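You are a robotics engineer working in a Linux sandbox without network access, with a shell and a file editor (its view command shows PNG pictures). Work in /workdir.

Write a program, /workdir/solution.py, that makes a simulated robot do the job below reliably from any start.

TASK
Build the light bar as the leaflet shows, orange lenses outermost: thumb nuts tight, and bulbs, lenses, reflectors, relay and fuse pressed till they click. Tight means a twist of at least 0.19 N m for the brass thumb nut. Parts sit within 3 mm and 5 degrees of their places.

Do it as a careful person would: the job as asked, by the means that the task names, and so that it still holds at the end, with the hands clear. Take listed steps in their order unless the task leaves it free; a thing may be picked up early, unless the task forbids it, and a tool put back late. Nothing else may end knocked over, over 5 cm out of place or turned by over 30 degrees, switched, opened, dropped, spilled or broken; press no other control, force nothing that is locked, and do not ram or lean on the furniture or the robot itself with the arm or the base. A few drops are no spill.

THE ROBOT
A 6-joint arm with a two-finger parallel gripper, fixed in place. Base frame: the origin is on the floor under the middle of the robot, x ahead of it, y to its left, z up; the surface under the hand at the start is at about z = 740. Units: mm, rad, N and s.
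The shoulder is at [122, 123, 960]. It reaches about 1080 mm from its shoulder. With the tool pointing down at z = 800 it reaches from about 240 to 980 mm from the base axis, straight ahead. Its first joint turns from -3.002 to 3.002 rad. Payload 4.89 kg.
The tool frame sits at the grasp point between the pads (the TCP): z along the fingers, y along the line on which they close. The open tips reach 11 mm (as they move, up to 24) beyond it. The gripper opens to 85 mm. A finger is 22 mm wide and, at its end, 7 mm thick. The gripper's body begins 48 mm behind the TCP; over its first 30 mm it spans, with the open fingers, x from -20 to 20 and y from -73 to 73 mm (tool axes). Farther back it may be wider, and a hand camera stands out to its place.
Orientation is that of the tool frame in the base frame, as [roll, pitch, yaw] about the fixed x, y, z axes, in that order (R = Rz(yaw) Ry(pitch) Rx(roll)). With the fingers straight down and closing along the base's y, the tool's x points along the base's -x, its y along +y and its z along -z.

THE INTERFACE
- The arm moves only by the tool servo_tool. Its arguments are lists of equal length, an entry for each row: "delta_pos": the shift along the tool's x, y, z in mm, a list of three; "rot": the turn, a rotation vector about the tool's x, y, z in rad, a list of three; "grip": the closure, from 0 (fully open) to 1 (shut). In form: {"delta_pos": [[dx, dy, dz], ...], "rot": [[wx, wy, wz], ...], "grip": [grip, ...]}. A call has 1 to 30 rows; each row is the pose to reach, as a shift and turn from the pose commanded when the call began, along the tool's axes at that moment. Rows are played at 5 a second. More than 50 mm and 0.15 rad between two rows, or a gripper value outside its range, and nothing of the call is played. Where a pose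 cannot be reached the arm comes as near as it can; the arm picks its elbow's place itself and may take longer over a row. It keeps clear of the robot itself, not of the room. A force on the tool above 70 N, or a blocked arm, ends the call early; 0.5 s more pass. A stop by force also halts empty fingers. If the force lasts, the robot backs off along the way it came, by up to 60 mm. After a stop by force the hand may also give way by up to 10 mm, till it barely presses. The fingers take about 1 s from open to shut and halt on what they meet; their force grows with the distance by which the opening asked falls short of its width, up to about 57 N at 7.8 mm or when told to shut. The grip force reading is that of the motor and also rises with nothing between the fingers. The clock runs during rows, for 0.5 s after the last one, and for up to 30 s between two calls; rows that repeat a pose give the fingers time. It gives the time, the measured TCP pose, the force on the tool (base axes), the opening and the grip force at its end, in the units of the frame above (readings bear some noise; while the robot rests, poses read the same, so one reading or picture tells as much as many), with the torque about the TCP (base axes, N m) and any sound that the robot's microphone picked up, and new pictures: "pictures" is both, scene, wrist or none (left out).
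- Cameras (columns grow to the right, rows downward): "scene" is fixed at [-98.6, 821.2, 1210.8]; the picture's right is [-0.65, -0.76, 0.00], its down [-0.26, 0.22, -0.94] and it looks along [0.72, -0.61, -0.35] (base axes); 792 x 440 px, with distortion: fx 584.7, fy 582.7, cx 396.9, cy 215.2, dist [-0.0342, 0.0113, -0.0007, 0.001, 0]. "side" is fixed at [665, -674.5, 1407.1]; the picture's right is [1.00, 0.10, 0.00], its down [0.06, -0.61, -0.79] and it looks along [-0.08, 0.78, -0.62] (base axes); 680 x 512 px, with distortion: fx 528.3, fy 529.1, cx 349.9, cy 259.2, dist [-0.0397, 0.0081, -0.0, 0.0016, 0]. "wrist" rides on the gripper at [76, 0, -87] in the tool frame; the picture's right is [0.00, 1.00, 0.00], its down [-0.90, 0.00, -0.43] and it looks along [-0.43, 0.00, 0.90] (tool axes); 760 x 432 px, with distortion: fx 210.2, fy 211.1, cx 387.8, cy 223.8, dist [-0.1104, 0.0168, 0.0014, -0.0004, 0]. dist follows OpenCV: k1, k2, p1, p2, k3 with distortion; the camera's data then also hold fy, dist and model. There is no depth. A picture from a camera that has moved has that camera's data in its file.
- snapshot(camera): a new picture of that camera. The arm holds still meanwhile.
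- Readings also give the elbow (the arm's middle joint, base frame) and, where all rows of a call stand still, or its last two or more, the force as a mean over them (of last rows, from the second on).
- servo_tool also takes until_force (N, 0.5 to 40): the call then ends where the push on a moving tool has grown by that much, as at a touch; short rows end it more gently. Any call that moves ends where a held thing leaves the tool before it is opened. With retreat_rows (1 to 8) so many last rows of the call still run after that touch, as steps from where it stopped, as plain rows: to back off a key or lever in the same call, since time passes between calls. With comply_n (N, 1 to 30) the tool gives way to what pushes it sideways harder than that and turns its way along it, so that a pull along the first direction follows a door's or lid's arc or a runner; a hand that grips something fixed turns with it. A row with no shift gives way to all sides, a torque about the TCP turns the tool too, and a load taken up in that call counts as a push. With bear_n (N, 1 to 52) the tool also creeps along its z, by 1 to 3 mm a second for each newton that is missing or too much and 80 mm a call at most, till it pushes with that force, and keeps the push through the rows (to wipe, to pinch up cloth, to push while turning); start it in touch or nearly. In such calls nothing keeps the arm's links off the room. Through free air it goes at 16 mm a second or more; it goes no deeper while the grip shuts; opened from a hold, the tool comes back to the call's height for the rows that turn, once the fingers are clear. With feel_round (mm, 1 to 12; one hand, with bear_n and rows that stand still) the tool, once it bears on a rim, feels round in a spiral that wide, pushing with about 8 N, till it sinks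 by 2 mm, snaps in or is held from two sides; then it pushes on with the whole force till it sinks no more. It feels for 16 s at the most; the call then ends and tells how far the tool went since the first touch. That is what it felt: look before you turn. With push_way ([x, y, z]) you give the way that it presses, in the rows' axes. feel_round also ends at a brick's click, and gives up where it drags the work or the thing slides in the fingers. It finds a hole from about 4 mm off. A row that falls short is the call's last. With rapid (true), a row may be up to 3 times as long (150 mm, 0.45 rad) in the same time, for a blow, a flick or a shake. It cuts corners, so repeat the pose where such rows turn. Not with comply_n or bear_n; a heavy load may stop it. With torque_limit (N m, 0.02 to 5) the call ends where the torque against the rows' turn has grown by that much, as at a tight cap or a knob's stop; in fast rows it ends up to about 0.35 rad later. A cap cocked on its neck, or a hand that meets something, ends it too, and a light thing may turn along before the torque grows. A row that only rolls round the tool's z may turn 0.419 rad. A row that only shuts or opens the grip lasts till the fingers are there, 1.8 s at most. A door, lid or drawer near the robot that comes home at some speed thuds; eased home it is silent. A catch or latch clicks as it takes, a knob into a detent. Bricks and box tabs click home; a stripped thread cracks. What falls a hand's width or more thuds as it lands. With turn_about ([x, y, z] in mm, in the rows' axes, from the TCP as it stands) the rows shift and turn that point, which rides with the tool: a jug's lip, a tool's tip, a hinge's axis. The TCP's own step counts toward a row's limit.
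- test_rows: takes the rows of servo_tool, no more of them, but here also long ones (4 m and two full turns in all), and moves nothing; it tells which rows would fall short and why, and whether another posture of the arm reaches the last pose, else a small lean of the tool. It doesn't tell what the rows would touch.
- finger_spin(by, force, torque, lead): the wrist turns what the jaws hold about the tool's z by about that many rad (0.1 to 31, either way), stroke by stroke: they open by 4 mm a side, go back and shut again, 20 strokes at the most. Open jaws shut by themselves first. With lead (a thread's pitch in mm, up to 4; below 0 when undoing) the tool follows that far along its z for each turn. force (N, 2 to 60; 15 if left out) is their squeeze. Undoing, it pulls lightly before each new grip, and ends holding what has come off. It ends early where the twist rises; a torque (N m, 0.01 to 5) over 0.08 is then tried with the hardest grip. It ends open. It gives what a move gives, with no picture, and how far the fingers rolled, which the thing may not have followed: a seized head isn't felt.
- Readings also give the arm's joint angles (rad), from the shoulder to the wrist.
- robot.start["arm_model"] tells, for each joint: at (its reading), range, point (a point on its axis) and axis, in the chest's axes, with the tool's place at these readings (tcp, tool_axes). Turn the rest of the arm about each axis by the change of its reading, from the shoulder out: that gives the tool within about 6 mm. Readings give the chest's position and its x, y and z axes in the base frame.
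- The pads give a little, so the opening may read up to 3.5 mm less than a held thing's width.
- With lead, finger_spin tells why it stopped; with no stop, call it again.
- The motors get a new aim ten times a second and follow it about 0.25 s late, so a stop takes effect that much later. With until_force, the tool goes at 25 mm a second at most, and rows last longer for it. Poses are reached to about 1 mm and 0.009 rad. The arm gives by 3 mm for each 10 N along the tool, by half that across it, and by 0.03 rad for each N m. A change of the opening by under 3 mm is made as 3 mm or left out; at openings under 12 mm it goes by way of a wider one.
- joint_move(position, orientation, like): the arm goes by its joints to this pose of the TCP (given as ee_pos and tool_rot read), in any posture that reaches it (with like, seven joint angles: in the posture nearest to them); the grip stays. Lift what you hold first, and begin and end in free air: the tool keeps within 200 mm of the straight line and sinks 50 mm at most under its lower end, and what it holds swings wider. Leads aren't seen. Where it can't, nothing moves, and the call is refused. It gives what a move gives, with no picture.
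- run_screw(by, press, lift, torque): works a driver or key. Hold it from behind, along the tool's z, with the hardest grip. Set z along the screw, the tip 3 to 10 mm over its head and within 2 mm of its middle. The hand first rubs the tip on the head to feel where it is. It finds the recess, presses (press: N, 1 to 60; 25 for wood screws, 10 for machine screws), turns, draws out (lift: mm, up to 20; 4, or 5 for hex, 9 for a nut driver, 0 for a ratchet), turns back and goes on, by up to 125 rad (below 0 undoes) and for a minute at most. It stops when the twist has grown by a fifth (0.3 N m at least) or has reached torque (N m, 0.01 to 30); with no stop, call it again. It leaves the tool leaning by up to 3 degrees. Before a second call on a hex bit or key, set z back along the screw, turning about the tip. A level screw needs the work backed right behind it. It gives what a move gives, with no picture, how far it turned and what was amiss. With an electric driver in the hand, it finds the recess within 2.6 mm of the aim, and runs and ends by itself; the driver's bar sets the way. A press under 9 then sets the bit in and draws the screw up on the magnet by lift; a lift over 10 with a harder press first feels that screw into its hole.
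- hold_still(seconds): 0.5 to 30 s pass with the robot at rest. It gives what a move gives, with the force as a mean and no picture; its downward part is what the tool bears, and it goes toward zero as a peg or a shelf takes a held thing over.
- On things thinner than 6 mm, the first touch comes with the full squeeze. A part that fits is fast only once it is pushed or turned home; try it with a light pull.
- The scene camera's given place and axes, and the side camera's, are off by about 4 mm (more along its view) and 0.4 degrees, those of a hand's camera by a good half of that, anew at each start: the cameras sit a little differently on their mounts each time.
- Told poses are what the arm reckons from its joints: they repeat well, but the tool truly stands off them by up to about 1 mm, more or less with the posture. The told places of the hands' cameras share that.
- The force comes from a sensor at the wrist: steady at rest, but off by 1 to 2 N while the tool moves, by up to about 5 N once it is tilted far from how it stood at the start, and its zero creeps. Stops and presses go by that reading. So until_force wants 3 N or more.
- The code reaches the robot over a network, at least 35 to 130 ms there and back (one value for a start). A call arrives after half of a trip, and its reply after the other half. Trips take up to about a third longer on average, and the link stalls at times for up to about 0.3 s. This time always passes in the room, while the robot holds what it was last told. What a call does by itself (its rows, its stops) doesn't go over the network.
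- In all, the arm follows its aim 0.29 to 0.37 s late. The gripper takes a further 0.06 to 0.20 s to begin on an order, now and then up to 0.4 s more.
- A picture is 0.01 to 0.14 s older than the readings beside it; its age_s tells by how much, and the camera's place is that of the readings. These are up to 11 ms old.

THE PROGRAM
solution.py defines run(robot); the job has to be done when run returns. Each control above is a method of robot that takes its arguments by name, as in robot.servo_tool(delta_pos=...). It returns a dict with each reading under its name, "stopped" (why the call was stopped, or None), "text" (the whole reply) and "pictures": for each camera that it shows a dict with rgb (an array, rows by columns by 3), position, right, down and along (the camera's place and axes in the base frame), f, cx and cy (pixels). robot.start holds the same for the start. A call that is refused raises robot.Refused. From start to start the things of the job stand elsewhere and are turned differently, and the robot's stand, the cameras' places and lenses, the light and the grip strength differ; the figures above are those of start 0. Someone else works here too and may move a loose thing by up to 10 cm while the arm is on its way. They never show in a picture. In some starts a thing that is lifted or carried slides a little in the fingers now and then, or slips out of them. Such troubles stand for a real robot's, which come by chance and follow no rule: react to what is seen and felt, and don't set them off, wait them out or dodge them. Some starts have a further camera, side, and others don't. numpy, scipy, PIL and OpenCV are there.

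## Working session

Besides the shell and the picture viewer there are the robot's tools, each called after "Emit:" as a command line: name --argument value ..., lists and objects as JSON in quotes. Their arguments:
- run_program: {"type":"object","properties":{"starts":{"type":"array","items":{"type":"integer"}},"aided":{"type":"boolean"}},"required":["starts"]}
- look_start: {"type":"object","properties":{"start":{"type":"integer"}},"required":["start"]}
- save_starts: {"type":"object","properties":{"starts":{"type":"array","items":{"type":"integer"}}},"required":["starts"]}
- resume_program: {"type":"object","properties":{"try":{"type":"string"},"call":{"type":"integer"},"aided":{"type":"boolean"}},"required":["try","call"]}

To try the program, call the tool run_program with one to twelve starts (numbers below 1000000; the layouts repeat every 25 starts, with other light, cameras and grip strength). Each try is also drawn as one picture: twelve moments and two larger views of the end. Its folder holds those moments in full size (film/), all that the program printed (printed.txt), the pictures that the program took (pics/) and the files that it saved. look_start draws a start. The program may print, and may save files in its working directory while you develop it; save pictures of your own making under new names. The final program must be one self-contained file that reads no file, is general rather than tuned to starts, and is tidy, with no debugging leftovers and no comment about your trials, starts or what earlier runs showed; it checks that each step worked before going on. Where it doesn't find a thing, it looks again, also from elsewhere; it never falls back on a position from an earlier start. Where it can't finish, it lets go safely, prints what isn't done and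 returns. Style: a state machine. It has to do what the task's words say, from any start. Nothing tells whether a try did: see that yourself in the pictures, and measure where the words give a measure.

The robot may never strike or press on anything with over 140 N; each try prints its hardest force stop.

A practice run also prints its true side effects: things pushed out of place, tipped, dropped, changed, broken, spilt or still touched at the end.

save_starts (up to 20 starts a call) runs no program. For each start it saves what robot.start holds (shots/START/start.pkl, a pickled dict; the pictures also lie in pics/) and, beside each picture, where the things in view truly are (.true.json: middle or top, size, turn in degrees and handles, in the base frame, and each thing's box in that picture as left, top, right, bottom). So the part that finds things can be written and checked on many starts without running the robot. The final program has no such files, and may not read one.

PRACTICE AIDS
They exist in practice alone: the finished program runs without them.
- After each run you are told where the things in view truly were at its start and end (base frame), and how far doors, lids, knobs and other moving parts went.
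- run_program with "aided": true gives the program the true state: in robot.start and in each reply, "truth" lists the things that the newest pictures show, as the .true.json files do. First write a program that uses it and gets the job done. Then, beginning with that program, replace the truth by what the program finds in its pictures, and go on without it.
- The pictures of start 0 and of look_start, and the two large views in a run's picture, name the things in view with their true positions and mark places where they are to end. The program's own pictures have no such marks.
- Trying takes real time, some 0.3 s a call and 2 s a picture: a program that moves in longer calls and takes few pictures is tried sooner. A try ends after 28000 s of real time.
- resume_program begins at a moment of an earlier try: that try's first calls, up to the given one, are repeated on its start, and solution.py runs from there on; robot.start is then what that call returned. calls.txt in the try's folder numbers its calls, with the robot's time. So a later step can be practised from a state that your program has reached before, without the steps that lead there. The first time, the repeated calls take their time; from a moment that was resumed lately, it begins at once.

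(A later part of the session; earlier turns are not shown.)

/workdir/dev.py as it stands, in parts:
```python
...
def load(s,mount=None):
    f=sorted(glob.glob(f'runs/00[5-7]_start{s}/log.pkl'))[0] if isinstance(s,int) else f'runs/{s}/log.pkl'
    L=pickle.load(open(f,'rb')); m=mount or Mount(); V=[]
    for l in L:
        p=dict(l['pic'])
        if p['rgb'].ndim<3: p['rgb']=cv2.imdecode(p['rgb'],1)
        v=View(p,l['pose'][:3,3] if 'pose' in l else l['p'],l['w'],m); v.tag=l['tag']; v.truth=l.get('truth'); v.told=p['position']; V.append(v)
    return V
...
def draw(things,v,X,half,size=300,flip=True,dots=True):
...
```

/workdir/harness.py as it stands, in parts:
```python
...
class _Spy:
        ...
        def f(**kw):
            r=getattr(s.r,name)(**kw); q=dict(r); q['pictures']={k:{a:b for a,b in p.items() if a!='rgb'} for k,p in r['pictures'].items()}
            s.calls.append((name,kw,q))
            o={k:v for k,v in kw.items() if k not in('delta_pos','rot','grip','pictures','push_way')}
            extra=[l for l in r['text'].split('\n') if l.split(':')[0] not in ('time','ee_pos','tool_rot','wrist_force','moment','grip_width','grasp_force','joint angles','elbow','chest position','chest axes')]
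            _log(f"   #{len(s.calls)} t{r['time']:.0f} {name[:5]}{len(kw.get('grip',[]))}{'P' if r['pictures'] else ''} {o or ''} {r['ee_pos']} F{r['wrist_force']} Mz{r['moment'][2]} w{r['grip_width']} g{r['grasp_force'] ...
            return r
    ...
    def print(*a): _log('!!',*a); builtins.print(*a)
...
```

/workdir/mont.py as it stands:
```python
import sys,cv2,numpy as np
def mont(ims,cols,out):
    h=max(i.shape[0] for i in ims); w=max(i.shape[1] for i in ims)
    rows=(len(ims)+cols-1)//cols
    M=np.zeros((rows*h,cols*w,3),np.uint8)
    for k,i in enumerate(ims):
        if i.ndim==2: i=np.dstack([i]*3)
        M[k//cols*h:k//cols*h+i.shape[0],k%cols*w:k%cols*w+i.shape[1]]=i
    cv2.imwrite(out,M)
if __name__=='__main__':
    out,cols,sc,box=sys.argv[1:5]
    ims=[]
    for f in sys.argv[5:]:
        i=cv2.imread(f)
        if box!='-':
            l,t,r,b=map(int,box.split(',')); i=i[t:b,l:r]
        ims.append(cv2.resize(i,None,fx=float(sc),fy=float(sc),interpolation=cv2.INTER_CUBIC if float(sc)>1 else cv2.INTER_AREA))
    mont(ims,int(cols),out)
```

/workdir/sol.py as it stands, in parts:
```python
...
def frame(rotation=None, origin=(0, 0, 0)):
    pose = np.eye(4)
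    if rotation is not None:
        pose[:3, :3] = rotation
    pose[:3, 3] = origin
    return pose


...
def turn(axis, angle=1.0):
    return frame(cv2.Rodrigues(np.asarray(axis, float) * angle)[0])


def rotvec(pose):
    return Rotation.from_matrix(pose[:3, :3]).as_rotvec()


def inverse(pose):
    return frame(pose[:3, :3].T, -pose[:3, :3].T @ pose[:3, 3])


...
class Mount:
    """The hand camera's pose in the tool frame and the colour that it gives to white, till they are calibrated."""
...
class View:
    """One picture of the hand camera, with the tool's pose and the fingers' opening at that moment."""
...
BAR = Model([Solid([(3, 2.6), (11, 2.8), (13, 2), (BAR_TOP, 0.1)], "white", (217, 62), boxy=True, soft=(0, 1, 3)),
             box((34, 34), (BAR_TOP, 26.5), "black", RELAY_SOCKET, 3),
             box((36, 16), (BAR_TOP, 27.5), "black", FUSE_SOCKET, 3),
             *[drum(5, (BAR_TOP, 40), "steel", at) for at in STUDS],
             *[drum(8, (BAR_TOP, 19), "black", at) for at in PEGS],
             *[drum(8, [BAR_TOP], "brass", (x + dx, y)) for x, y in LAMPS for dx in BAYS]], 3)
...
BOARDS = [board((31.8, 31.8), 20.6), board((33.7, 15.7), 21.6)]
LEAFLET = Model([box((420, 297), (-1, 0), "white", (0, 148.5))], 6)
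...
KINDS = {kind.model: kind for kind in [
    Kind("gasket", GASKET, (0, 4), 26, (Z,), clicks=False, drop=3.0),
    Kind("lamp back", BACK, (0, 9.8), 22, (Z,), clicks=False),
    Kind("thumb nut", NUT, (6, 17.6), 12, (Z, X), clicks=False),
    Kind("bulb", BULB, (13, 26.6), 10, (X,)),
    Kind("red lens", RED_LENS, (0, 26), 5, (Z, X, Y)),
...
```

```bash
cd /workdir && cat dev.py | head -80 && ls runs/008_start0 runs/008_start0/pics | head -30 && python - <<'E'
import pickle
r=pickle.load(open('runs/008_start0/rec.pkl','rb'))
for i in (78,80,97,115,174):
    n,kw,q=r['calls'][i]; print(i+1,n,{k:v for k,v in q.items() if k not in('text','pictures','chest axes','chest position','elbow','joint angles')}); 
print(r['calls'][80][2]['text'])
E
```

```text
from sol import *
import pickle,glob,json,time,sys
from mont import mont
np.set_printoptions(precision=2,suppress=True,linewidth=170)
def load(s,mount=None):
    f=sorted(glob.glob(f'runs/00[5-7]_start{s}/log.pkl'))[0] if isinstance(s,int) else f'runs/{s}/log.pkl'
    L=pickle.load(open(f,'rb')); m=mount or Mount(); V=[]
    for l in L:
        p=dict(l['pic'])
        if p['rgb'].ndim<3: p['rgb']=cv2.imdecode(p['rgb'],1)
        v=View(p,l['pose'][:3,3] if 'pose' in l else l['p'],l['w'],m); v.tag=l['tag']; v.truth=l.get('truth'); v.told=p['position']; V.append(v)
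    return V
def bgr(a): return np.ascontiguousarray(np.clip(a,0,255).astype(np.uint8)[...,::-1])
def table_frame(V):
    g=[np.array(t['centre']) for t in V[0].truth if 'gasket' in t['name']]
    u=unit(g[0]-g[1]); return frame(np.column_stack([np.cross(u,Z),u,Z]),[*((g[0]+g[1])/2)[:2],740])
def mosaic(V,F,xs,ys,z):
    P=apply(F,np.stack(np.broadcast_arrays(xs[:,None],ys[None],z),-1))
    best=np.full(P.shape[:2],1e9); im=np.zeros(P.shape)
    for v in V:
        d=np.where(v.shows(P),norm(P-v.eye),1e10); m=d<best; best[m]=d[m]; im[m]=v.sample(v.project(P))[m]
    return im
def draw(things,v,X,half,size=300,flip=True,dots=True):
    u,w=v.project(np.array(X,float)); h=half*v.focal[0]/norm(np.array(X)-v.eye)
    s=size/(2*h); M=np.array([[s,0,size/2-s*u],[0,s,size/2-s*w]])
    im=cv2.warpAffine(v.rgb,M,(size,size),flags=cv2.INTER_CUBIC); im=bgr(im*min(2.2,120/im.mean()))
    for t in things:
        tr=Tracing(t,v,[o for o in things if o is not t])
        for p in v.project(apply(t.pose,t.model.points[tr.index])):
            cv2.circle(im,tuple(np.round((M@[*p,1])*16).astype(int)),12,(0,255,0),-1,cv2.LINE_AA,4)
    return np.ascontiguousarray(im[::-1,::-1]) if flip else im
def truepose(t,model):
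    return shift(t['centre'])@turn(Z,t['yaw']*DEG)@shift(-model.middle)
def measure(sets,sel,names):
    """sets: (thing,views,others); sel(P,ways)->mask; names: dict name-> fn(P)->displacement field"""
    A=[];b=[];W=[]
    for th,V,O in sets:
        for t in trace(th,V,O):
            t.match(th.pose,3); P=th.model.points[t.index]; m=sel(P,th.model.ways[t.index])
            if m.sum()==0: continue
            g=t.slope[m]@th.pose[:3,:3]
            A.append(np.column_stack([(f(P[m])*g).sum(1) for f in names.values()])); b.append(t.offset[m]); W.append(t.weight[m]*(1+t.offset[m]**2))
    A=np.vstack(A);b=np.concatenate(b);W=np.concatenate(W); x=np.zeros(A.shape[1])
    for sg in (2,1,.5,.4,.4,.4):
        w=W/(1+((A@x-b)/sg)**2); x=np.linalg.solve((A.T*w)@A+np.eye(len(x))*.1,(A.T*w)@b)
    return ' '.join(f'{k}{v:+.2f}' for k,v in zip(names,x))+f'  n={len(b)} res={np.median(np.abs(A@x-b)):.2f}'
def ring(sets,z,at=(0,0),rad=1e3,rin=0,round_=False):
    c=np.array([*at,0]); sel=lambda P,w:(np.abs(P[:,2]-z)<.01)&(norm(P[:,:2]-at)<rad)&(norm(P[:,:2]-at)>rin)&(np.abs(w[:,2])<.01)
    n={'dx':lambda P:X,'dy':lambda P:Y,'dz':lambda P:Z}
    P=sets[0][0].model.points; P=P[sel(P,sets[0][0].model.ways)]; h=np.abs(P-c).max(0)
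    if round_: n['dD']=lambda P:unit((P-c)*[1,1,0])/2
    else: n['dX']=lambda P:(P-c)*X/h[0]/2; n['dY']=lambda P:(P-c)*Y/h[1]/2
    print('ring z',z,at,2*h[:2],measure(sets,sel,n))
def loadc(s):
    V=load(s); m,b=pickle.load(open('mounts_ba.pkl','rb'))[s if isinstance(s,int) else int(s.split('start')[1])]; V[0].mount.pose=m
    return V,Thing(BAR,b)
def rest(model,R,xy,z):
    P=R@shift(-model.middle); return shift(*xy,z-apply(P,model.corners)[:,2].min())@P
def brute(model,views,xy,z,Rs,yaws,others=()):
    out=[]
    for R in Rs:
        for y in yaws:
            th=Thing(model,rest(model,turn(Z,y*DEG)@R,xy,z)); sc=fit(th,views,others,LEVEL,(8,6,4,3,2)); out.append((sc,th))
    out.sort(key=lambda o:-o[0]); th=out[0][1]; sc=fit(th,views,others); print([round(o[0],2) for o in out[:4]],round(sc,2),th.middle,th.pose[:3,2],th.pose[:3,0]); return th
def shape_fit(build,par,sets,its=(3,3,2,2,2),sig=2.0):
    """sets: [thing,views,others,stiffness]"""
    par=dict(par); p0=np.array(list(par.values()),float); keys=list(par)
    for reach in its:
        M=build(**par); D=[]
        for k in keys:
            for e in (1e-3,-1e-3):
                M2=build(**{**par,k:par[k]+e})
                if M2.points.shape==M.points.shape and np.abs(M2.points-M.points).max()<.01: D.append((M2.points-M.points)/e); break
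            else: D.append(0*M.points)
        D=np.array(D); H=np.eye(len(keys))/sig**2; g=-H@(np.array(list(par.values()))-p0); sc=[]
        for th,V,O,K in sets:
            th.model=M; sc.append(fit(th,V,O,K,(reach,2)))
            T=[t.match(th.pose,reach) for t in trace(th,V,O)]
            if not T: continue
            A=np.vstack([np.hstack([np.einsum('nk,pnk->np',t.slope@th.pose[:3,:3],D[:,t.index]),t.rows(th.middle)]) for t in T]); b=np.concatenate([t.offset for t in T]); w=np.concatenate([t.weight for t in T])
runs/008_start0:
calls.txt
film
film.png
log.txt
pics
printed.txt
rec.pkl
solution.py

runs/008_start0/pics:
000_scene.json
000_scene.png
000_side.json
000_side.png
000_wrist.json
000_wrist.png
001_wrist.json
001_wrist.png
002_wrist.json
002_wrist.png
004_wrist.json
004_wrist.png
005_wrist.json
005_wrist.png
007_wrist.json
007_wrist.png
009_wrist.json
009_wrist.png
010_wrist.json
79 finger_spin {'stopped': None, 'time': 248.7, 'ee_pos': [721.5, -26.2, 805.1], 'tool_rot': [3.133, -0.007, 0.228], 'wrist_force': [0.0, -0.9, 0.4], 'mean force': [-0.1, -0.8, 0.14], 'moment': [0.12, 0.0, 0.0], 'grip_width': 35.3, 'grasp_force': 0.0, 'fingers rolled': 18.326, 'strokes': 7}
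81 finger_spin {'stopped': 'the twist at the wrist rose to the torque asked for', 'time': 346.1, 'ee_pos': [721.6, -26.4, 802.6], 'tool_rot': [3.14, 0.004, -2.801], 'wrist_force': [-0.1, -0.9, -0.5], 'mean force': [-0.13, -0.93, -0.29], 'moment': [0.11, -0.02, 0.0], 'grip_width': 35.3, 'grasp_force': 0.1, 'fingers rolled': 3.979, 'strokes': 4}
98 servo_tool {'stopped': None, 'time': 382.3, 'ee_pos': [715.4, 23.1, 795.6], 'tool_rot': [3.136, 0.791, 2.061], 'wrist_force': [-8.5, -3.2, 43.4], 'mean force': [-7.24, -2.3, 34.84], 'moment': [-0.48, -0.11, 0.06], 'grip_width': 13.7, 'grasp_force': 56.9, "joints allow a turn about the tool's z of": [1.92, -4.014], 'heard': 'snap'}
116 servo_tool {'stopped': 'stopped in row 5: it sank and bears again, or is held from two sides; the commanded pose is now the measured one', 'time': 422.5, 'ee_pos': [724.2, 61.5, 798.1], 'tool_rot': [-3.129, 0.006, 1.55], 'wrist_force': [-0.5, -0.4, 0.9], 'mean force': [-1.08, -1.2, 7.1], 'moment': [0.07, -0.07, 0.01], 'grip_width': 48.0, 'grasp_force': 54.7, "joints allow a turn about the tool's z of": [1.571, -4.538], 'the tool went since the first touch': [-0.4, -0.2, 0.1], 'stopped in row 5': 'it sank and bears again, or is held from two sides; the commanded pose is now the measured one'}
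175 servo_tool {'stopped': None, 'time': 562.2, 'ee_pos': [730.2, 191.9, 800.5], 'tool_rot': [3.126, 0.773, 1.576], 'wrist_force': [-1.9, 11.5, 6.5], 'mean force': [-0.92, -0.14, 7.36], 'moment': [0.36, 0.0, -0.2], 'grip_width': 28.1, 'grasp_force': 56.8, "joints allow a turn about the tool's z of": [1.047, -4.887], 'the tool went since the first touch': [-1.5, -1.1, -1.6]}
time: 346.1
ee_pos: [721.6, -26.4, 802.6]
tool_rot: [3.14, 0.004, -2.801]
wrist_force: [-0.1, -0.9, -0.5]
mean force: [-0.13, -0.93, -0.29]
moment: [0.11, -0.02, 0.0]
grip_width: 35.3
grasp_force: 0.1
joint angles: [-0.244, 0.635, 0.0, 1.653, 2.29, 1.567, -0.586]
elbow: [306.0, -54.1, 1302.0]
chest position: [-0.0, 0.0, 960.0]
chest axes: [[1.0, 0.0, 0.0], [0.0, 1.0, 0.0], [0.0, 0.0, 1.0]]
fingers rolled: 3.979
strokes: 4
stopped: the twist at the wrist rose to the torque asked for
```

```bash
cd /workdir && cat > a1.py <<'E'
import pickle,sys
from sol import *
np.set_printoptions(precision=2,suppress=True,linewidth=200)
r=pickle.load(open(f'runs/{sys.argv[1]}/rec.pkl','rb'))
P=lambda q: frame(Rotation.from_euler("xyz", q["tool_rot"]).as_matrix(), q["ee_pos"])
m=c=P(r['start']); out=[]
for i,(n,kw,q) in enumerate(r['calls']):
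    p=P(q)
    if n=='servo_tool':
        row=frame(turn(kw['rot'][-1])[:3,:3],kw['delta_pos'][-1])
        a=m@row; c=c@row
        if int(sys.argv[2])<i<int(sys.argv[3]): print(i+1,len(kw['grip']),'cmd',(a[:3,3]-m[:3,3]),'A',p[:3,3]-a[:3,3],rotvec(p@inverse(a))*1000,'B',p[:3,3]-c[:3,3],rotvec(p@inverse(c))*1000,'S' if q['stopped'] else '')
        if q['stopped'] or 'bear_n' in kw: c=p
    else: c=p
    m=p
E
python a1.py 008_start0 26 78
```

```text
28 4 cmd [119.38   1.61  -0.3 ] A [-0.38 -0.41 -0.6 ] [ 0.41  0.01 -0.1 ] B [ 0.25 -0.32 -0.3 ] [-2.86  1.98  1.59] 
29 4 cmd [   2.81 -129.56    0.6 ] A [-0.51 -0.34  0.6 ] [ 1.63 -1.97 -0.1 ] B [-0.06 -0.65  0.67] [-1.23  0.01  1.49] 
30 4 cmd [-119.47   -1.91   -0.6 ] A [-0.03  0.51 -0.5 ] [ 0.67 -3.99 -0.1 ] B [-0.09 -0.32  0.18] [-0.56 -3.98  1.38] 
31 4 cmd [-119.95   -2.75    0.5 ] A [-0.05 -0.15  0.8 ] [0.31 5.01 0.9 ] B [-0.14 -0.64  0.5 ] [-0.25  1.03  2.28] 
32 10 cmd [316.55 191.82  -3.49] A [ 1.35 -0.42  0.19] [ 1.43 -0.37 -3.13] B [ 0.77 -0.34  0.31] [ 1.18  0.65 -0.86] 
33 4 cmd [-112.52  -61.7    -0.19] A [-0.78  0.1  -0.01] [-1.91 -1.62 -2.33] B [-0.06 -0.14  0.3 ] [-0.73 -0.97 -3.18] 
34 4 cmd [  71.58 -105.95   21.27] A [ 0.72 -0.75  0.33] [-0.74  3.24 -0.33] B [ 0.3  -1.1   0.77] [-1.47  2.26 -3.51] 
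35 12 cmd [-66.34 105.3  -36.12] A [-0.26  0.8  -0.58] [ 0.59 -2.58  1.01] B [ 0.33 -0.12  0.19] [-0.88 -0.32 -2.49] 
36 13 cmd [  0.2   -0.55 -61.03] A [ 0.4  -0.35  0.03] [ 0.59 -2.58  3.01] B [ 0.74 -0.53  0.22] [-0.29 -2.89  0.52] 
37 1 cmd [-0.4   0.35 -0.03] A [-0.6   0.35  0.13] [ 0.59 -2.58  3.01] B [ 0.14 -0.18  0.35] [ 0.3  -5.47  3.53] 
38 2 cmd [0. 0. 0.] A [0.2 0.  0.2] [-2.86  3.13  0.  ] B [ 0.34 -0.18  0.55] [-2.56 -2.33  3.54] 
39 3 cmd [-0.  0. 14.] A [-0.1  0.3 -0.4] [0. 0. 0.] B [0.21 0.15 0.15] [-2.56 -2.33  3.54] 
40 3 cmd [ 0.    0.   47.65] A [ 0.7  -0.5   0.15] [3.23 5.05 0.01] B [ 0.8  -0.23  0.3 ] [0.68 2.71 3.55] 
41 7 cmd [-112.81  222.33   -0.15] A [ 0.11  0.07 -0.55] [-0.87 -3.   -6.09] B [ 0.12 -0.56  0.21] [-0.19 -0.3  -2.53] 
42 7 cmd [  0.24  -0.41 -33.88] A [-0.04  0.41 -0.22] [-3.43 -0.58  5.16] B [ 0.08 -0.15 -0.01] [-3.62 -0.88  2.62] 
43 1 cmd [-0.31 -0.45 -1.12] A [ 0.21 -0.25  0.22] [ 1.38  7.32 -1.6 ] B [ 0.3  -0.4   0.21] [-2.23  6.44  1.04] 
44 14 cmd [ -0.     0.   -26.72] A [ 0.3  -0.3   0.52] [0. 0. 0.] B [ 0.43 -0.76  0.73] [-2.23  6.44  1.04] 
45 2 cmd [0. 0. 0.] A [0. 0. 0.] [ 6.84 -5.39 -0.04] B [ 0.43 -0.76  0.73] [4.61 1.04 1.01] 
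46 4 cmd [-0.    0.   61.86] A [ 0.    0.1  -0.46] [-0.06 -2.   -0.02] B [ 0.49 -0.95  0.27] [ 4.55 -0.96  0.99] 
47 14 cmd [83.49 91.38 11.84] A [-0.09  1.02 -0.44] [-5.18 -0.31  0.64] B [0.3  0.1  0.33] [-0.62 -1.27  1.63] 
48 5 cmd [   9.39 -173.53    0.44] A [ 0.11 -1.07 -0.44] [-1.47 -0.11 -0.86] B [ 0.69 -0.96  0.01] [-2.1  -1.37  0.77] 
49 4 cmd [ 41.91 -74.52   0.91] A [-0.21  0.42  0.39] [2.19 2.5  0.13] B [ 0.54 -0.5   0.62] [0.09 1.12 0.9 ] 
50 4 cmd [-112.49  -60.14   -0.39] A [-0.11  0.54 -0.11] [1.93 1.53 1.13] B [ 0.48 -0.07  0.63] [2.02 2.65 2.04] 
51 4 cmd [  68.64 -108.11   23.97] A [-0.44 -1.19  0.13] [-3.99 -2.08  0.18] B [ 0.33 -1.17  0.35] [-1.97  0.58  2.22] 
52 12 cmd [-62.87 107.42 -35.98] A [-0.03  0.68 -0.22] [ 2.07  1.5  -4.16] B [ 0.04 -0.7  -0.04] [ 0.11  2.08 -1.94] 
53 14 cmd [ -0.12  -0.89 -66.98] A [1.12 0.19 0.18] [ 2.07  1.5  -3.16] B [ 1.03 -0.5   0.14] [ 2.18  3.58 -5.1 ] 
54 1 cmd [-1.12 -0.19 -0.18] A [-0.18  0.29  0.48] [-3.27 -6.46  6.85] B [ 0.85 -0.21  0.63] [-1.08 -2.89  1.76] 
55 2 cmd [0. 0. 0.] A [-0.1  0.1  0.3] [-0.96  1.04 -1.  ] B [ 0.75 -0.11  0.93] [-2.05 -1.85  0.76] 
56 3 cmd [ 0. -0. 14.] A [-0.2 -0.4 -1. ] [0. 0. 0.] B [ 0.52 -0.48 -0.07] [-2.05 -1.85  0.76] 
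57 3 cmd [-0.    0.   53.51] A [ 0.6  -0.2   0.09] [0. 0. 0.] B [ 1.02 -0.57  0.02] [-2.05 -1.85  0.76] 
58 6 cmd [-27.38 218.99  -0.1 ] A [-0.22  0.21  0.7 ] [3.07 7.16 0.08] B [ 0.64 -0.38  0.22] [1.03 5.3  0.84] 
59 7 cmd [  0.07  -0.85 -32.57] A [0.03 0.05 0.27] [-2.42  0.08 -1.26] B [ 0.5  -0.29  0.49] [-1.39  5.38 -0.42] 
60 1 cmd [ 0.09 -0.19 -1.81] A [ 0.51 -0.21 -0.49] [ 3.9  -6.12 -0.41] B [ 1.  -0.5 -0. ] [ 2.51 -0.74 -0.82] 
61 13 cmd [  0.     0.   -25.01] A [ 0.   -0.1   1.71] [-3.96  2.08 -1.  ] B [ 1.02 -0.54  1.71] [-1.45  1.35 -1.82] S
62 2 cmd [0. 0. 0.] A [0. 0. 0.] [-0.04 -2.    0.  ] B [0. 0. 0.] [-0.04 -2.    0.  ] 
63 3 cmd [ 0.    0.   57.24] A [-0.5   0.2   0.36] [0. 0. 0.] B [-0.61  0.2   0.36] [-0.04 -2.    0.  ] 
64 14 cmd [84.06 91.56 20.59] A [ 0.14 -0.26 -0.19] [ 1.58 -1.95 -0.56] B [-0.52 -0.06  0.34] [ 1.54 -3.95 -0.56] 
65 5 cmd [   9.16 -172.51    0.19] A [-0.06 -0.39 -0.29] [-0.76  3.94  0.62] B [-0.68 -0.45 -0.18] [ 0.77 -0.01  0.05] 
66 4 cmd [-114.46  -35.89  -18.43] A [ 0.26 -0.31 -0.17] [ 1.   -2.3   4.26] B [-0.41 -0.75 -0.38] [ 1.78 -2.31  4.32] 
67 3 cmd [-76.97 -44.14   0.17] A [0.27 0.44 0.43] [ 0.09 -2.1  -4.11] B [ 0.05 -0.65 -0.21] [ 1.85 -4.41  0.21] 
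68 3 cmd [ 50.16 -73.35  -0.43] A [-0.66  0.45 -0.77] [1.23 3.8  3.82] B [-0.59 -0.18 -0.9 ] [ 3.09 -0.61  4.02] 
69 5 cmd [-76.48  78.79  -1.29] A [0.58 0.11 0.59] [-5.09 -2.92  1.56] B [-0.33 -0.38 -0.11] [-2.   -3.51  5.58] 
70 12 cmd [ -0.71   0.04 -55.73] A [ 0.31  0.26 -0.17] [ 2.19  5.87 -7.51] B [ 0.18 -0.24 -0.29] [ 0.19  2.36 -1.92] 
71 1 cmd [-0.31 -0.26  0.17] A [-0.19 -0.44  0.13] [ 2.46 -8.51  1.37] B [-0.   -0.68 -0.16] [ 2.66 -6.15 -0.56] 
72 2 cmd [0. 0. 0.] A [ 0.  -0.1  0. ] [0. 0. 0.] B [-0.   -0.78 -0.16] [ 2.66 -6.15 -0.56] 
73 3 cmd [ 0.  0. 14.] A [-0.4  0.3  0.2] [0. 0. 0.] B [-0.49 -0.51  0.04] [ 2.66 -6.15 -0.56] 
74 3 cmd [ 0.   -0.   48.25] A [ 0.7  -0.4  -0.55] [0. 0. 0.] B [-0.09 -1.04 -0.51] [ 2.66 -6.15 -0.56] 
75 5 cmd [123.01  94.26   0.36] A [-0.01  0.94 -0.66] [-3.81  6.09  2.46] B [-0.04 -0.17 -0.16] [-1.15 -0.06  1.91] 
76 6 cmd [ -0.11  -0.88 -27.37] A [-0.29 -0.22  0.07] [ 7.17 -0.68  3.58] B [-0.33 -0.42 -0.09] [ 6.02 -0.75  5.5 ] 
77 1 cmd [ 0.42  0.34 -1.59] A [-0.12 -0.14 -0.71] [-1.83 -0.26 -5.79] B [-0.46 -0.55 -0.79] [ 4.19 -1.02 -0.29] 
78 8 cmd [  0.     0.   -14.79] A [-0.5   0.1   7.59] [0. 0. 0.] B [-0.94 -0.39  6.8 ] [ 4.19 -1.02 -0.29] S
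```

```bash
cd /workdir && cat mont.py && sed -n 80,140p dev.py && head -5 runs/008_start0/calls.txt && ls runs/008_start0/pics | grep png | tail -20 | tr '\n' ' ' && cat runs/008_start0/pics/002_wrist.json && ls runs/008_start0/pics | grep -c wrist.png
```

```text
import sys,cv2,numpy as np
def mont(ims,cols,out):
    h=max(i.shape[0] for i in ims); w=max(i.shape[1] for i in ims)
    rows=(len(ims)+cols-1)//cols
    M=np.zeros((rows*h,cols*w,3),np.uint8)
    for k,i in enumerate(ims):
        if i.ndim==2: i=np.dstack([i]*3)
        M[k//cols*h:k//cols*h+i.shape[0],k%cols*w:k%cols*w+i.shape[1]]=i
    cv2.imwrite(out,M)
if __name__=='__main__':
    out,cols,sc,box=sys.argv[1:5]
    ims=[]
    for f in sys.argv[5:]:
        i=cv2.imread(f)
        if box!='-':
            l,t,r,b=map(int,box.split(',')); i=i[t:b,l:r]
        ims.append(cv2.resize(i,None,fx=float(sc),fy=float(sc),interpolation=cv2.INTER_CUBIC if float(sc)>1 else cv2.INTER_AREA))
    mont(ims,int(cols),out)
            A=np.vstack([np.hstack([np.einsum('nk,pnk->np',t.slope@th.pose[:3,:3],D[:,t.index]),t.rows(th.middle)]) for t in T]); b=np.concatenate([t.offset for t in T]); w=np.concatenate([t.weight for t in T])
            n=len(keys); N=(A.T*w)@A; r=(A.T*w)@b; N[n:,n:]+=K; Ni=np.linalg.inv(N[n:,n:])
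            H+=N[:n,:n]-N[:n,n:]@Ni@N[n:,:n]; g+=r[:n]-N[:n,n:]@Ni@r[n:]
        d=np.linalg.solve(H,g)
        for k,x in zip(keys,d): par[k]+=x*1.3
        print(round(np.mean(sc),3),end=' ')
    sd=np.sqrt(np.diag(np.linalg.inv(H)))
    print(' '.join(f'{k}={v:.2f}({s:.2f})' for (k,v),s in zip(par.items(),sd))); M=build(**par)
    for s in sets: s[0].model=M
    return M
NAMES={GASKET:'gasket',BACK:'back',NUT:'nut',BULB:'bulb',RED_LENS:'red lens',ORANGE_LENS:'orange lens',REFLECTOR:'reflector',RELAY:'relay',FUSE:'fuse'}
def judge(found,truth):
    out=[]
    for M,n in ((NUT,4),(BULB,4),(RED_LENS,2),(ORANGE_LENS,2),(REFLECTOR,2),(RELAY,1),(FUSE,1)):
        f=[t for t in found if t.model is M]
        e=[min([norm(t.middle-q['centre']) for t in f]+[99]) for q in truth if NAMES[M] in q['name']]
        out.append(f"{NAMES[M][:4]}{'' if len(f)==n else '!!'+str(len(f))} {min([t.likeness for t in f]+[1]):.2f}"+(f' e{max(e):.1f}' if e and max(e)>2 else ''))
    return ' | '.join(out)
INV={v:k for k,v in NAMES.items()}
def world(s):
    w=pickle.load(open(f'v/world{s}.pkl','rb')); b=Bench(); b.bar=Thing(BAR,shift(w['bar'][:3,3])@turn(Z,heading(w['bar'][:3,0]))); b.boards=[Thing(BOARDS[i],shift(0,0,b.level-740)@p) for i,p in w['boards']]; b.leaflet=Thing(LEAFLET,w['leaflet'])
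    b.loose=[Thing(INV[n],p) for n,p in w['parts']]
    return b,Planner(Kinematics(pickle.load(open(f'shots/{s}/start.pkl','rb'))),b)
def lean(p): return int(round(angle_between(p[:3,2],-Z)/DEG*(1 if p[2,0]>-.02 else -1)))
1 2.7 s servo_tool
2 6.4 s servo_tool
3 9.3 s servo_tool
4 12.0 s servo_tool
5 19.9 s servo_tool
183_wrist.png 184_wrist.png 193_wrist.png 194_wrist.png 195_wrist.png 196_wrist.png 197_wrist.png 198_wrist.png 205_wrist.png 206_wrist.png 215_wrist.png 216_wrist.png 217_wrist.png 218_wrist.png 219_wrist.png 220_wrist.png 227_wrist.png 228_wrist.png 235_wrist.png 236_wrist.png {"position": [440.6, 389.9, 1207.6], "right": [-0.7163, 0.6978, 0.0015], "down": [0.631, 0.6467, 0.4285], "along": [0.2981, 0.3079, -0.9035], "f": 210.2, "cx": 387.8, "cy": 223.8, "fy": 211.1, "dist": [-0.1104, 0.0168, 0.0014, -0.0004, 0], "model": "radial", "age_s": 0.049}104
```

```bash
cd /workdir && cat >> dev.py <<'E'
class Run:
    """views of a run by call number; state saved at CHOOSE"""
    def __init__(s,name):
        import io
        s.dir=sorted(glob.glob(f'runs/{name}*'))[0]; s.r=pickle.load(open(s.dir+'/rec.pkl','rb')); s.calls=s.r['calls']
        F=sorted(glob.glob(s.dir+'/pics/*_wrist.png'),key=lambda f:int(f.split('/')[-1].split('_')[0]))
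        K=[i+1 for i,c in enumerate(s.calls) if 'wrist' in c[2]['pictures']]; s.files=dict(zip(K,F[-len(K):])); s.mount=s.state(max(s.r['saves']))[2] if s.r['saves'] else Mount()
    def state(s,call):
        import io,sol
        M=[BAR,*BOARDS,LEAFLET,*KINDS,*KINDS.values()]
        class U(pickle.Unpickler):
            def persistent_load(s,p): return M[p[1]] if p[0]=='m' else getattr(sol,p[1])
        return U(io.BytesIO(s.r['saves'][max(k for k in s.r['saves'] if k<=call)])).load()
    def __getitem__(s,k):
        q=s.calls[k-1][2]; p=dict(q['pictures']['wrist'],rgb=cv2.imread(s.files[k])[...,::-1]); return View(p,np.array(q['ee_pos']),q['grip_width'],s.mount)
    def crops(s,ks,X,half,things=(),size=300,cols=4,out='v/o.png'): mont([draw(list(things),s[k],X,half,size) for k in ks],cols,out)
    def whole(s,ks,cols=2,sc=1,out='v/o.png'): mont([cv2.resize(cv2.imread(s.files[k]),None,fx=sc,fy=sc,interpolation=cv2.INTER_AREA) for k in ks],cols,out)
E
python - <<'E'
from dev import *
R=Run('008'); R.crops([8,9,171,172,180,181,199,200],(731.5,175.3,775),32)
E
```

```text
(no output)
```

View /workdir/v/o.png

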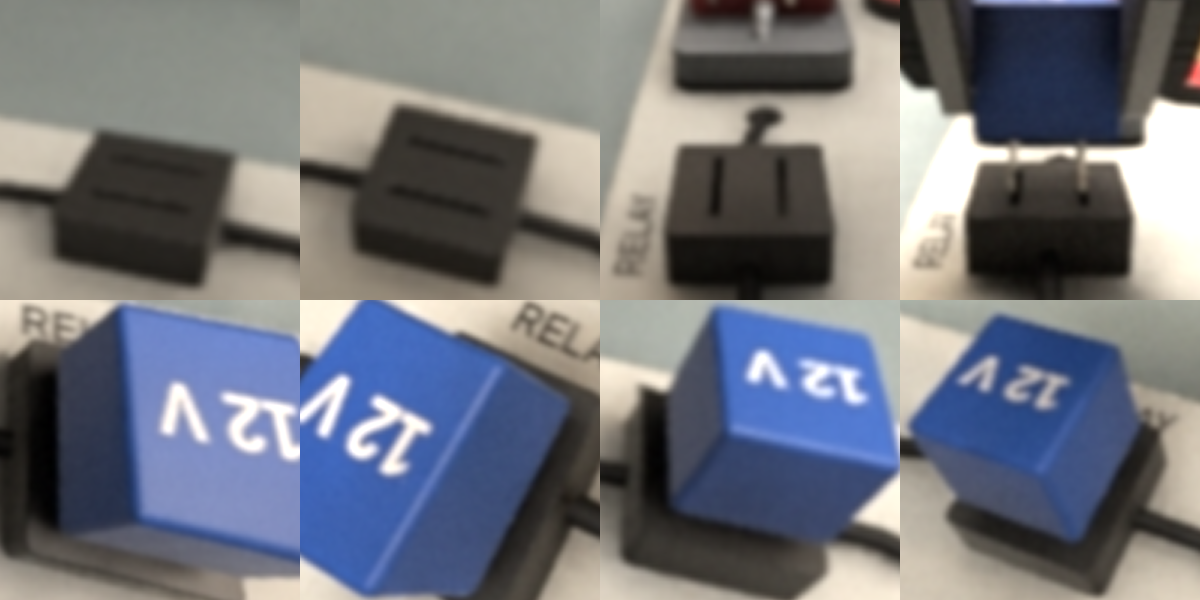

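```bash
cd /workdir && cat > solution.py <<'E'
import numpy as np
from scipy.spatial.transform import Rotation
def run(robot):
    R=Rotation.from_euler('xyz',robot.start['tool_rot']).as_matrix()
    def go(tag,d,g=1,n=1,**k):
        r=robot.servo_tool(delta_pos=[(R.T@np.array(d,float)).tolist()]*n,rot=[[0,0,0]]*n,grip=[g]*n,**k)
        print(tag,r['ee_pos'],r['tool_rot'][1],r['wrist_force'],r['moment'],r.get('heard',''),(r['stopped'] or '')[:20]); return r
    go('0',(0,0,-2))
    for k in range(14):
        r=go(k,(0,0,-1.5 if k<4 else -3))
        if r.get('heard') or r['wrist_force'][2]>50: break
    go('hold',(0,0,0)); go('up',(0,0,5)); go('hold',(0,0,0)); go('open',(0,0,0),.55,2); go('hold',(0,0,0),.55)
E
```

```text
(no output)
```

Emit:
resume_program --try "008_start0" --call 173

```text
start 0: the program ran to its end; ended at 558 s after 15 calls; force stops 0; side effects: none; picture: runs/009_start0/film.png
truly, at the start (base frame, mm): white light bar middle [701.0, 177.0, 760.0], turned -92.0 degrees; black gasket middle [825.0, 515.0, 759.0], turned -90.0 degrees; grey lamp back middle [740.0, 515.0, 756.0], turned -90.0 degrees; black gasket middle [836.0, -186.0, 759.0], turned -93.0 degrees; grey lamp back middle [751.0, -182.0, 757.0], turned -93.0 degrees; brass thumb nut middle [593.0, 589.0, 758.0], turned -90.0 degrees; led bulb middle [805.0, 632.0, 747.0], turned 85.0 degrees; brass thumb nut middle [604.0, 490.0, 758.0], turned 83.0 degrees; led bulb middle [540.0, 418.0, 756.0], turned 25.0 degrees; orange lens middle [659.0, 588.0, 763.0], turned -90.0 degrees; red lens middle [659.0, 515.0, 763.0], turned -90.0 degrees; round reflector middle [659.0, 442.0, 754.0], turned -90.0 degrees; blue relay middle [547.0, 458.0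, 763.0], turned -176.0 degrees; brass thumb nut middle [539.0, -231.0, 758.0], turned -104.0 degrees; led bulb middle [564.0, -84.0, 756.0], turned -177.0 degrees; brass thumb nut middle [599.0, -120.0, 758.0], turned -94.0 degrees
truly, at the end (base frame, mm): white light bar middle [701.0, 177.0, 760.0], turned -92.0 degrees; black gasket middle [825.0, 515.0, 759.0], turned -90.0 degrees; grey lamp back middle [740.0, 515.0, 757.0], turned -90.0 degrees; black gasket middle [723.0, 36.0, 756.0], turned -92.0 degrees; grey lamp back middle [724.0, 36.0, 765.0], turned -91.0 degrees; brass thumb nut middle [593.0, 589.0, 758.0], turned -90.0 degrees; led bulb middle [805.0, 632.0, 747.0], turned 85.0 degrees; brass thumb nut middle [604.0, 490.0, 758.0], turned 83.0 degrees; led bulb middle [540.0, 418.0, 756.0], turned 25.0 degrees; orange lens middle [659.0, 588.0, 763.0], turned -90.0 degrees; red lens middle [659.0, 515.0, 763.0], turned -90.0 degrees; round reflector middle [659.0, 442.0, 754.0], turned -90.0 degrees; blue relay middle [731.0, 177.0, 774.0], turned 88.0 degrees; brass thumb nut middle [539.0, -231.0, 758.0], turned -104.0 degrees; led bulb middle [723.0, 10.0, 776.0], turned 106.0 degrees; brass thumb nut middle [722.0, -26.0, 777.0], turned -102.0 degrees
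0 [732.3, 193.4, 804.9] 0.778 [-0.9, -0.4, -0.2] [-0.03, -0.03, 0.12]  
0 [731.7, 193.3, 803.6] 0.782 [-2.0, -1.2, 2.9] [-0.01, 0.04, 0.07]  
1 [731.8, 193.3, 803.0] 0.782 [-1.6, -1.0, 4.3] [-0.03, 0.01, 0.08]  
2 [731.9, 193.6, 802.7] 0.784 [-1.7, -1.6, 7.2] [-0.06, 0.07, 0.01]  
3 [731.9, 193.4, 802.3] 0.785 [-3.1, -2.2, 10.3] [-0.16, 0.04, 0.03]  
4 [731.8, 193.2, 799.5] 0.787 [-3.0, -1.8, 10.7] [-0.18, 0.05, 0.01]  
5 [731.7, 193.3, 798.6] 0.787 [-3.8, -2.1, 15.2] [-0.3, 0.12, 0.02]  
6 [731.9, 193.3, 797.9] 0.791 [-5.7, -2.6, 21.5] [-0.41, 0.17, -0.01]  
7 [731.9, 193.4, 797.1] 0.794 [-6.5, -3.7, 26.2] [-0.43, 0.24, -0.09]  
8 [731.9, 193.4, 793.4] 0.791 [-5.1, -4.0, 23.4] [-0.6, 0.17, 0.16] snap 
hold [732.0, 193.4, 793.4] 0.789 [-5.1, -4.6, 23.0] [-0.44, 0.35, 0.15]  
up [731.9, 193.4, 793.4] 0.789 [-4.5, -2.4, 13.0] [-0.32, -0.13, 0.08]  
hold [731.9, 193.4, 793.4] 0.789 [-4.9, -2.4, 13.7] [-0.34, -0.03, -0.08]  
open [731.9, 193.5, 793.4] 0.789 [-1.1, -1.2, 0.3] [0.06, -0.06, 0.14]  
hold [731.9, 193.5, 793.4] 0.789 [-1.0, -1.3, 0.3] [0.07, -0.05, 0.15]
```

```bash
cd /workdir && cat > solution.py <<'E'
import numpy as np,time
def run(robot):
    t0=time.time()
    def show(tag,r): print(tag,round(time.time()-t0),r['time'],r['ee_pos'],r['joint angles'][-1],r['wrist_force'],r['moment'],r['grip_width'],r['grasp_force'],r.get('heard',''),(r['stopped'] or '')[:60],r.get('fingers rolled','')); return r
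    def roll(tag,a,g,pre=0,**k):
        n=int(abs(a)/.41)+1; A=[0]*pre+[a*(i+1)/n for i in range(n)]
        return show(tag,robot.servo_tool(delta_pos=[[0,0,0]]*len(A),rot=[[0,0,x] for x in A],grip=[g]*len(A),**k))
    r=roll('first',2.8,1,bear_n=3,torque_limit=.12)
    for k in range(8):
        roll('back',-5.6,1-34/85.3,1)
        show('shut',robot.servo_tool(delta_pos=[[0,0,0]],rot=[[0,0,0]],grip=[1-22.5/85.3]))
        r=roll('on',5.6,1-22.5/85.3,bear_n=3,torque_limit=.12)
        if r['stopped']: break
    show('spin',robot.finger_spin(by=6,torque=.26,lead=.8))
E
```

```text
(no output)
```

Emit:
resume_program --try "008_start0" --call 78

```text
start 0: the program ran to its end; ended at 254 s after 11 calls; force stops 0; side effects: none; picture: runs/010_start0/film.png
truly, at the start (base frame, mm): white light bar middle [701.0, 177.0, 760.0], turned -92.0 degrees; black gasket middle [825.0, 515.0, 759.0], turned -90.0 degrees; grey lamp back middle [740.0, 515.0, 756.0], turned -90.0 degrees; black gasket middle [836.0, -186.0, 759.0], turned -93.0 degrees; grey lamp back middle [751.0, -182.0, 757.0], turned -93.0 degrees; brass thumb nut middle [593.0, 589.0, 758.0], turned -90.0 degrees; led bulb middle [805.0, 632.0, 747.0], turned 85.0 degrees; brass thumb nut middle [604.0, 490.0, 758.0], turned 83.0 degrees; led bulb middle [540.0, 418.0, 756.0], turned 25.0 degrees; orange lens middle [659.0, 588.0, 763.0], turned -90.0 degrees; red lens middle [659.0, 515.0, 763.0], turned -90.0 degrees; round reflector middle [659.0, 442.0, 754.0], turned -90.0 degrees; blue relay middle [547.0, 458.0, 763.0], turned -176.0 degrees; brass thumb nut middle [539.0, -231.0, 758.0], turned -104.0 degrees; led bulb middle [564.0, -84.0, 756.0], turned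 -177.0 degrees; brass thumb nut middle [599.0, -120.0, 758.0], turned -94.0 degrees
truly, at the end (base frame, mm): white light bar middle [701.0, 177.0, 760.0], turned -92.0 degrees; black gasket middle [825.0, 515.0, 759.0], turned -90.0 degrees; grey lamp back middle [740.0, 515.0, 756.0], turned -90.0 degrees; black gasket middle [723.0, 36.0, 756.0], turned -92.0 degrees; grey lamp back middle [724.0, 36.0, 766.0], turned -92.0 degrees; brass thumb nut middle [593.0, 589.0, 758.0], turned -90.0 degrees; led bulb middle [805.0, 632.0, 747.0], turned 85.0 degrees; brass thumb nut middle [604.0, 490.0, 758.0], turned 83.0 degrees; led bulb middle [540.0, 418.0, 756.0], turned 25.0 degrees; orange lens middle [659.0, 588.0, 763.0], turned -90.0 degrees; red lens middle [659.0, 515.0, 763.0], turned -90.0 degrees; round reflector middle [659.0, 442.0, 754.0], turned -90.0 degrees; blue relay middle [547.0, 458.0, 763.0], turned -176.0 degrees; brass thumb nut middle [539.0, -231.0, 758.0], turned -104.0 degrees; led bulb middle [563.0, -83.0, 756.0], turned 146.0 degrees; brass thumb nut middle [721.0, -26.0, 779.0], turned -125.0 degrees
first 9 187.1 [722.0, -26.6, 805.6] 2.847 [-0.3, -0.3, 3.1] [0.04, -0.05, 0.04] 23.5 56.5   
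back 13 191.0 [721.7, -26.0, 804.9] -2.754 [-0.2, -0.8, 0.2] [0.09, -0.06, -0.01] 33.6 0.1   
shut 15 192.1 [721.6, -26.3, 804.9] -2.754 [-0.8, -2.1, 0.4] [0.1, -0.01, 0.0] 23.3 3.5   
on 27 196.0 [721.6, -26.6, 801.6] 2.847 [0.4, 0.7, 2.7] [0.01, 0.0, 0.03] 23.3 3.6   
back 31 199.9 [721.7, -25.8, 801.3] -2.756 [0.3, -0.4, 0.4] [0.04, 0.03, -0.01] 34.1 0.1   
shut 34 201.0 [721.8, -26.2, 801.4] -2.747 [0.2, -0.4, -0.2] [0.03, 0.02, -0.02] 24.0 17.1   
on 52 205.8 [721.6, -26.3, 800.3] 2.848 [-0.5, -1.1, 2.7] [0.16, -0.03, 0.02] 24.0 16.3   
back 55 209.7 [722.0, -26.7, 799.3] -2.758 [0.1, -0.8, 0.5] [0.11, 0.02, -0.01] 34.1 0.1   
shut 59 211.2 [721.8, -26.7, 799.6] -2.749 [-0.6, -1.1, 0.1] [0.13, -0.08, 0.0] 24.0 16.9   
on 77 216.0 [721.6, -26.6, 797.2] 2.85 [-0.6, -1.1, 0.9] [0.04, -0.05, -0.03] 23.5 3.1  stopped in row 14: the held thing left the tool; the command 
spin 185 254.0 [721.2, -27.0, 797.0] 1.902 [-0.2, -0.1, 0.2] [-0.01, -0.04, -0.01] 34.8 0.1   6.004
```

```bash
cd /workdir && sed -i 's/1-22.5\/85.3/1-20\/85.3/g; s/bear_n=3/bear_n=2/g' solution.py && python - <<'E'
s=open('solution.py').read()
s=s.replace("    show('spin',robot.finger_spin(by=6,torque=.26,lead=.8))","""    show('hold',robot.servo_tool(delta_pos=[[0,0,0]],rot=[[0,0,0]],grip=[1]))
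    for k in range(3):
        r=show('slow',robot.servo_tool(delta_pos=[[0,0,0]]*10,rot=[[0,0,.006*(i+1)] for i in range(10)],grip=[1]*10,torque_limit=.25))
        if r['stopped']: break
    show('open',robot.servo_tool(delta_pos=[[0,0,0]],rot=[[0,0,0]],grip=[.6]))""")
open('solution.py','w').write(s)
E
```

```text
(no output)
```

Emit:
resume_program --try "008_start0" --call 78

```text
start 0: the program ran to its end; ended at 265 s after 27 calls; force stops 0; side effects: none; picture: runs/011_start0/film.png
truly, at the start (base frame, mm): white light bar middle [701.0, 177.0, 760.0], turned -92.0 degrees; black gasket middle [825.0, 515.0, 759.0], turned -90.0 degrees; grey lamp back middle [740.0, 515.0, 756.0], turned -90.0 degrees; black gasket middle [836.0, -186.0, 759.0], turned -93.0 degrees; grey lamp back middle [751.0, -182.0, 757.0], turned -93.0 degrees; brass thumb nut middle [593.0, 589.0, 758.0], turned -90.0 degrees; led bulb middle [805.0, 632.0, 747.0], turned 85.0 degrees; brass thumb nut middle [604.0, 490.0, 758.0], turned 83.0 degrees; led bulb middle [540.0, 418.0, 756.0], turned 25.0 degrees; orange lens middle [659.0, 588.0, 763.0], turned -90.0 degrees; red lens middle [659.0, 515.0, 763.0], turned -90.0 degrees; round reflector middle [659.0, 442.0, 754.0], turned -90.0 degrees; blue relay middle [547.0, 458.0, 763.0], turned -176.0 degrees; brass thumb nut middle [539.0, -231.0, 758.0], turned -104.0 degrees; led bulb middle [564.0, -84.0, 756.0], turned -177.0 degrees; brass thumb nut middle [599.0, -120.0, 758.0], turned -94.0 degrees
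truly, at the end (base frame, mm): white light bar middle [701.0, 177.0, 760.0], turned -92.0 degrees; black gasket middle [825.0, 515.0, 759.0], turned -90.0 degrees; grey lamp back middle [740.0, 515.0, 756.0], turned -90.0 degrees; black gasket middle [723.0, 36.0, 756.0], turned -92.0 degrees; grey lamp back middle [724.0, 36.0, 765.0], turned -92.0 degrees; brass thumb nut middle [593.0, 589.0, 758.0], turned -90.0 degrees; led bulb middle [805.0, 632.0, 747.0], turned 85.0 degrees; brass thumb nut middle [604.0, 490.0, 758.0], turned 83.0 degrees; led bulb middle [540.0, 418.0, 756.0], turned 25.0 degrees; orange lens middle [659.0, 588.0, 763.0], turned -90.0 degrees; red lens middle [659.0, 515.0, 763.0], turned -90.0 degrees; round reflector middle [659.0, 442.0, 754.0], turned -90.0 degrees; blue relay middle [547.0, 458.0, 763.0], turned -176.0 degrees; brass thumb nut middle [539.0, -231.0, 758.0], turned -104.0 degrees; led bulb middle [563.0, -83.0, 756.0], turned 146.0 degrees; brass thumb nut middle [722.0, -26.0, 777.0], turned -94.0 degrees
 2.6] [-0.05, -0.1, 0.03] 23.5 57.4   
back 12 190.7 [721.7, -26.0, 805.1] -2.754 [0.3, -0.8, -0.2] [0.11, 0.03, -0.01] 33.6 0.0   
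shut 14 191.8 [721.5, -26.3, 805.1] -2.754 [-0.2, -1.6, -0.4] [0.08, 0.09, -0.01] 23.3 17.6   
on 29 195.7 [721.6, -26.3, 804.4] 2.847 [-0.4, -1.5, 0.6] [0.13, -0.01, 0.01] 23.3 17.8   
back 34 199.7 [721.8, -26.2, 804.2] -2.752 [-0.5, -0.4, 0.3] [0.05, -0.08, -0.01] 33.6 0.1   
shut 36 200.8 [721.8, -26.2, 804.2] -2.754 [-0.3, -0.6, 0.1] [0.02, -0.02, -0.01] 24.0 19.1   
on 55 205.6 [721.7, -26.7, 802.9] 2.85 [-0.3, -1.1, 0.5] [0.22, -0.08, 0.02] 24.0 18.8   
back 58 209.5 [721.9, -26.7, 802.8] -2.752 [-0.5, -0.9, 0.2] [0.11, -0.08, 0.01] 34.1 0.1   
shut 64 211.2 [721.8, -26.7, 802.8] -2.752 [-0.4, -0.9, 0.0] [0.09, -0.05, 0.0] 24.0 21.9   
on 78 215.1 [722.0, -26.4, 801.9] 2.847 [0.0, -1.2, 0.2] [0.1, 0.0, 0.03] 24.0 21.4   
back 83 219.3 [722.2, -26.2, 801.7] -2.749 [0.2, -0.4, 0.1] [0.05, 0.02, 0.01] 34.1 0.1   
shut 89 221.2 [722.1, -26.5, 801.8] -2.749 [0.1, -0.3, 0.2] [0.0, 0.02, -0.02] 23.3 16.4   
on 106 225.1 [721.8, -26.4, 800.7] 2.85 [0.7, -1.1, 0.0] [0.07, 0.03, 0.04] 23.3 16.2   
back 111 229.2 [721.9, -26.3, 800.5] -2.752 [-0.2, -0.8, 0.4] [0.09, -0.04, 0.0] 33.6 0.0   
shut 114 230.5 [721.7, -26.3, 800.5] -2.752 [-0.9, -1.5, 0.3] [0.07, 0.0, 0.03] 23.5 18.5   
on 128 234.4 [721.8, -26.6, 799.4] 2.847 [0.1, -1.0, 0.5] [0.06, -0.02, 0.04] 23.5 18.3   
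back 132 238.5 [721.8, -26.2, 799.1] -2.754 [0.1, -0.5, 0.3] [0.06, 0.0, 0.0] 34.1 0.2   
shut 138 240.4 [721.7, -26.5, 799.3] -2.754 [0.2, -0.7, 0.3] [0.06, 0.04, 0.0] 24.0 21.0   
on 158 245.3 [721.6, -26.8, 798.2] 2.847 [-0.1, -0.6, 2.8] [0.07, 0.02, 0.03] 24.0 21.7   
back 163 249.5 [721.4, -26.6, 797.9] -2.752 [0.2, -0.7, 0.5] [0.08, 0.01, 0.01] 34.1 0.0   
shut 169 251.4 [721.5, -26.6, 797.9] -2.754 [0.1, 0.0, 0.7] [0.05, -0.04, -0.01] 23.5 21.6   
on 176 253.1 [721.6, -26.4, 797.8] -1.372 [0.1, -1.2, 0.5] [0.1, -0.01, -0.14] 23.3 20.9  stopped in row 5: the torque grew by the amount asked; the c 
hold 180 254.2 [721.6, -26.4, 797.8] -1.375 [2.1, -1.6, 0.3] [0.16, 0.07, 0.04] 23.3 54.2   
slow 194 258.1 [721.5, -26.4, 797.8] -1.325 [-1.4, -1.0, 0.2] [0.03, -0.33, 0.09] 23.3 54.1   
slow 204 260.8 [721.5, -26.4, 797.7] -1.265 [0.1, -1.0, 0.6] [-0.01, -0.28, 0.13] 23.3 54.0   
slow 214 263.4 [721.5, -26.4, 797.7] -1.211 [-1.1, -0.9, 1.6] [0.17, 0.11, 0.24] 23.3 54.0   
open 217 264.7 [721.5, -26.4, 797.7] -1.201 [-0.6, -0.7, 0.3] [0.09, -0.11, 0.0] 34.1 0.0
```

```bash
cd /workdir && tail -8 runs/011_start0/calls.txt; cat > solution.py <<'E'
import numpy as np,time
def run(robot):
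    def show(tag,r): print(tag,r['time'],r['joint angles'][-1],r['moment'][2],r['grip_width'],r.get('heard',''),(r['stopped'] or '')[:28]); return r
    def roll(tag,a,n,g=1,**k):
        return show(tag,robot.servo_tool(delta_pos=[[0,0,0]]*n,rot=[[0,0,a*(i+1)/n] for i in range(n)],grip=[g]*n,**k))
    roll('open',0,1,.6); roll('shut',0,1)
    roll('tight',.9,30,torque_limit=.3)
    roll('open',0,1,.6); roll('shut',0,1)
    for k in range(26):
        r=roll('s',.03 if k<10 else .06,1)
        if r.get('heard'): break
    roll('open',0,1,.6)
E
```

```text
98 249.5 s servo_tool
99 251.4 s servo_tool
100 253.1 s servo_tool
101 254.2 s servo_tool
102 258.1 s servo_tool
103 260.8 s servo_tool
104 263.4 s servo_tool
105 264.7 s servo_tool
```

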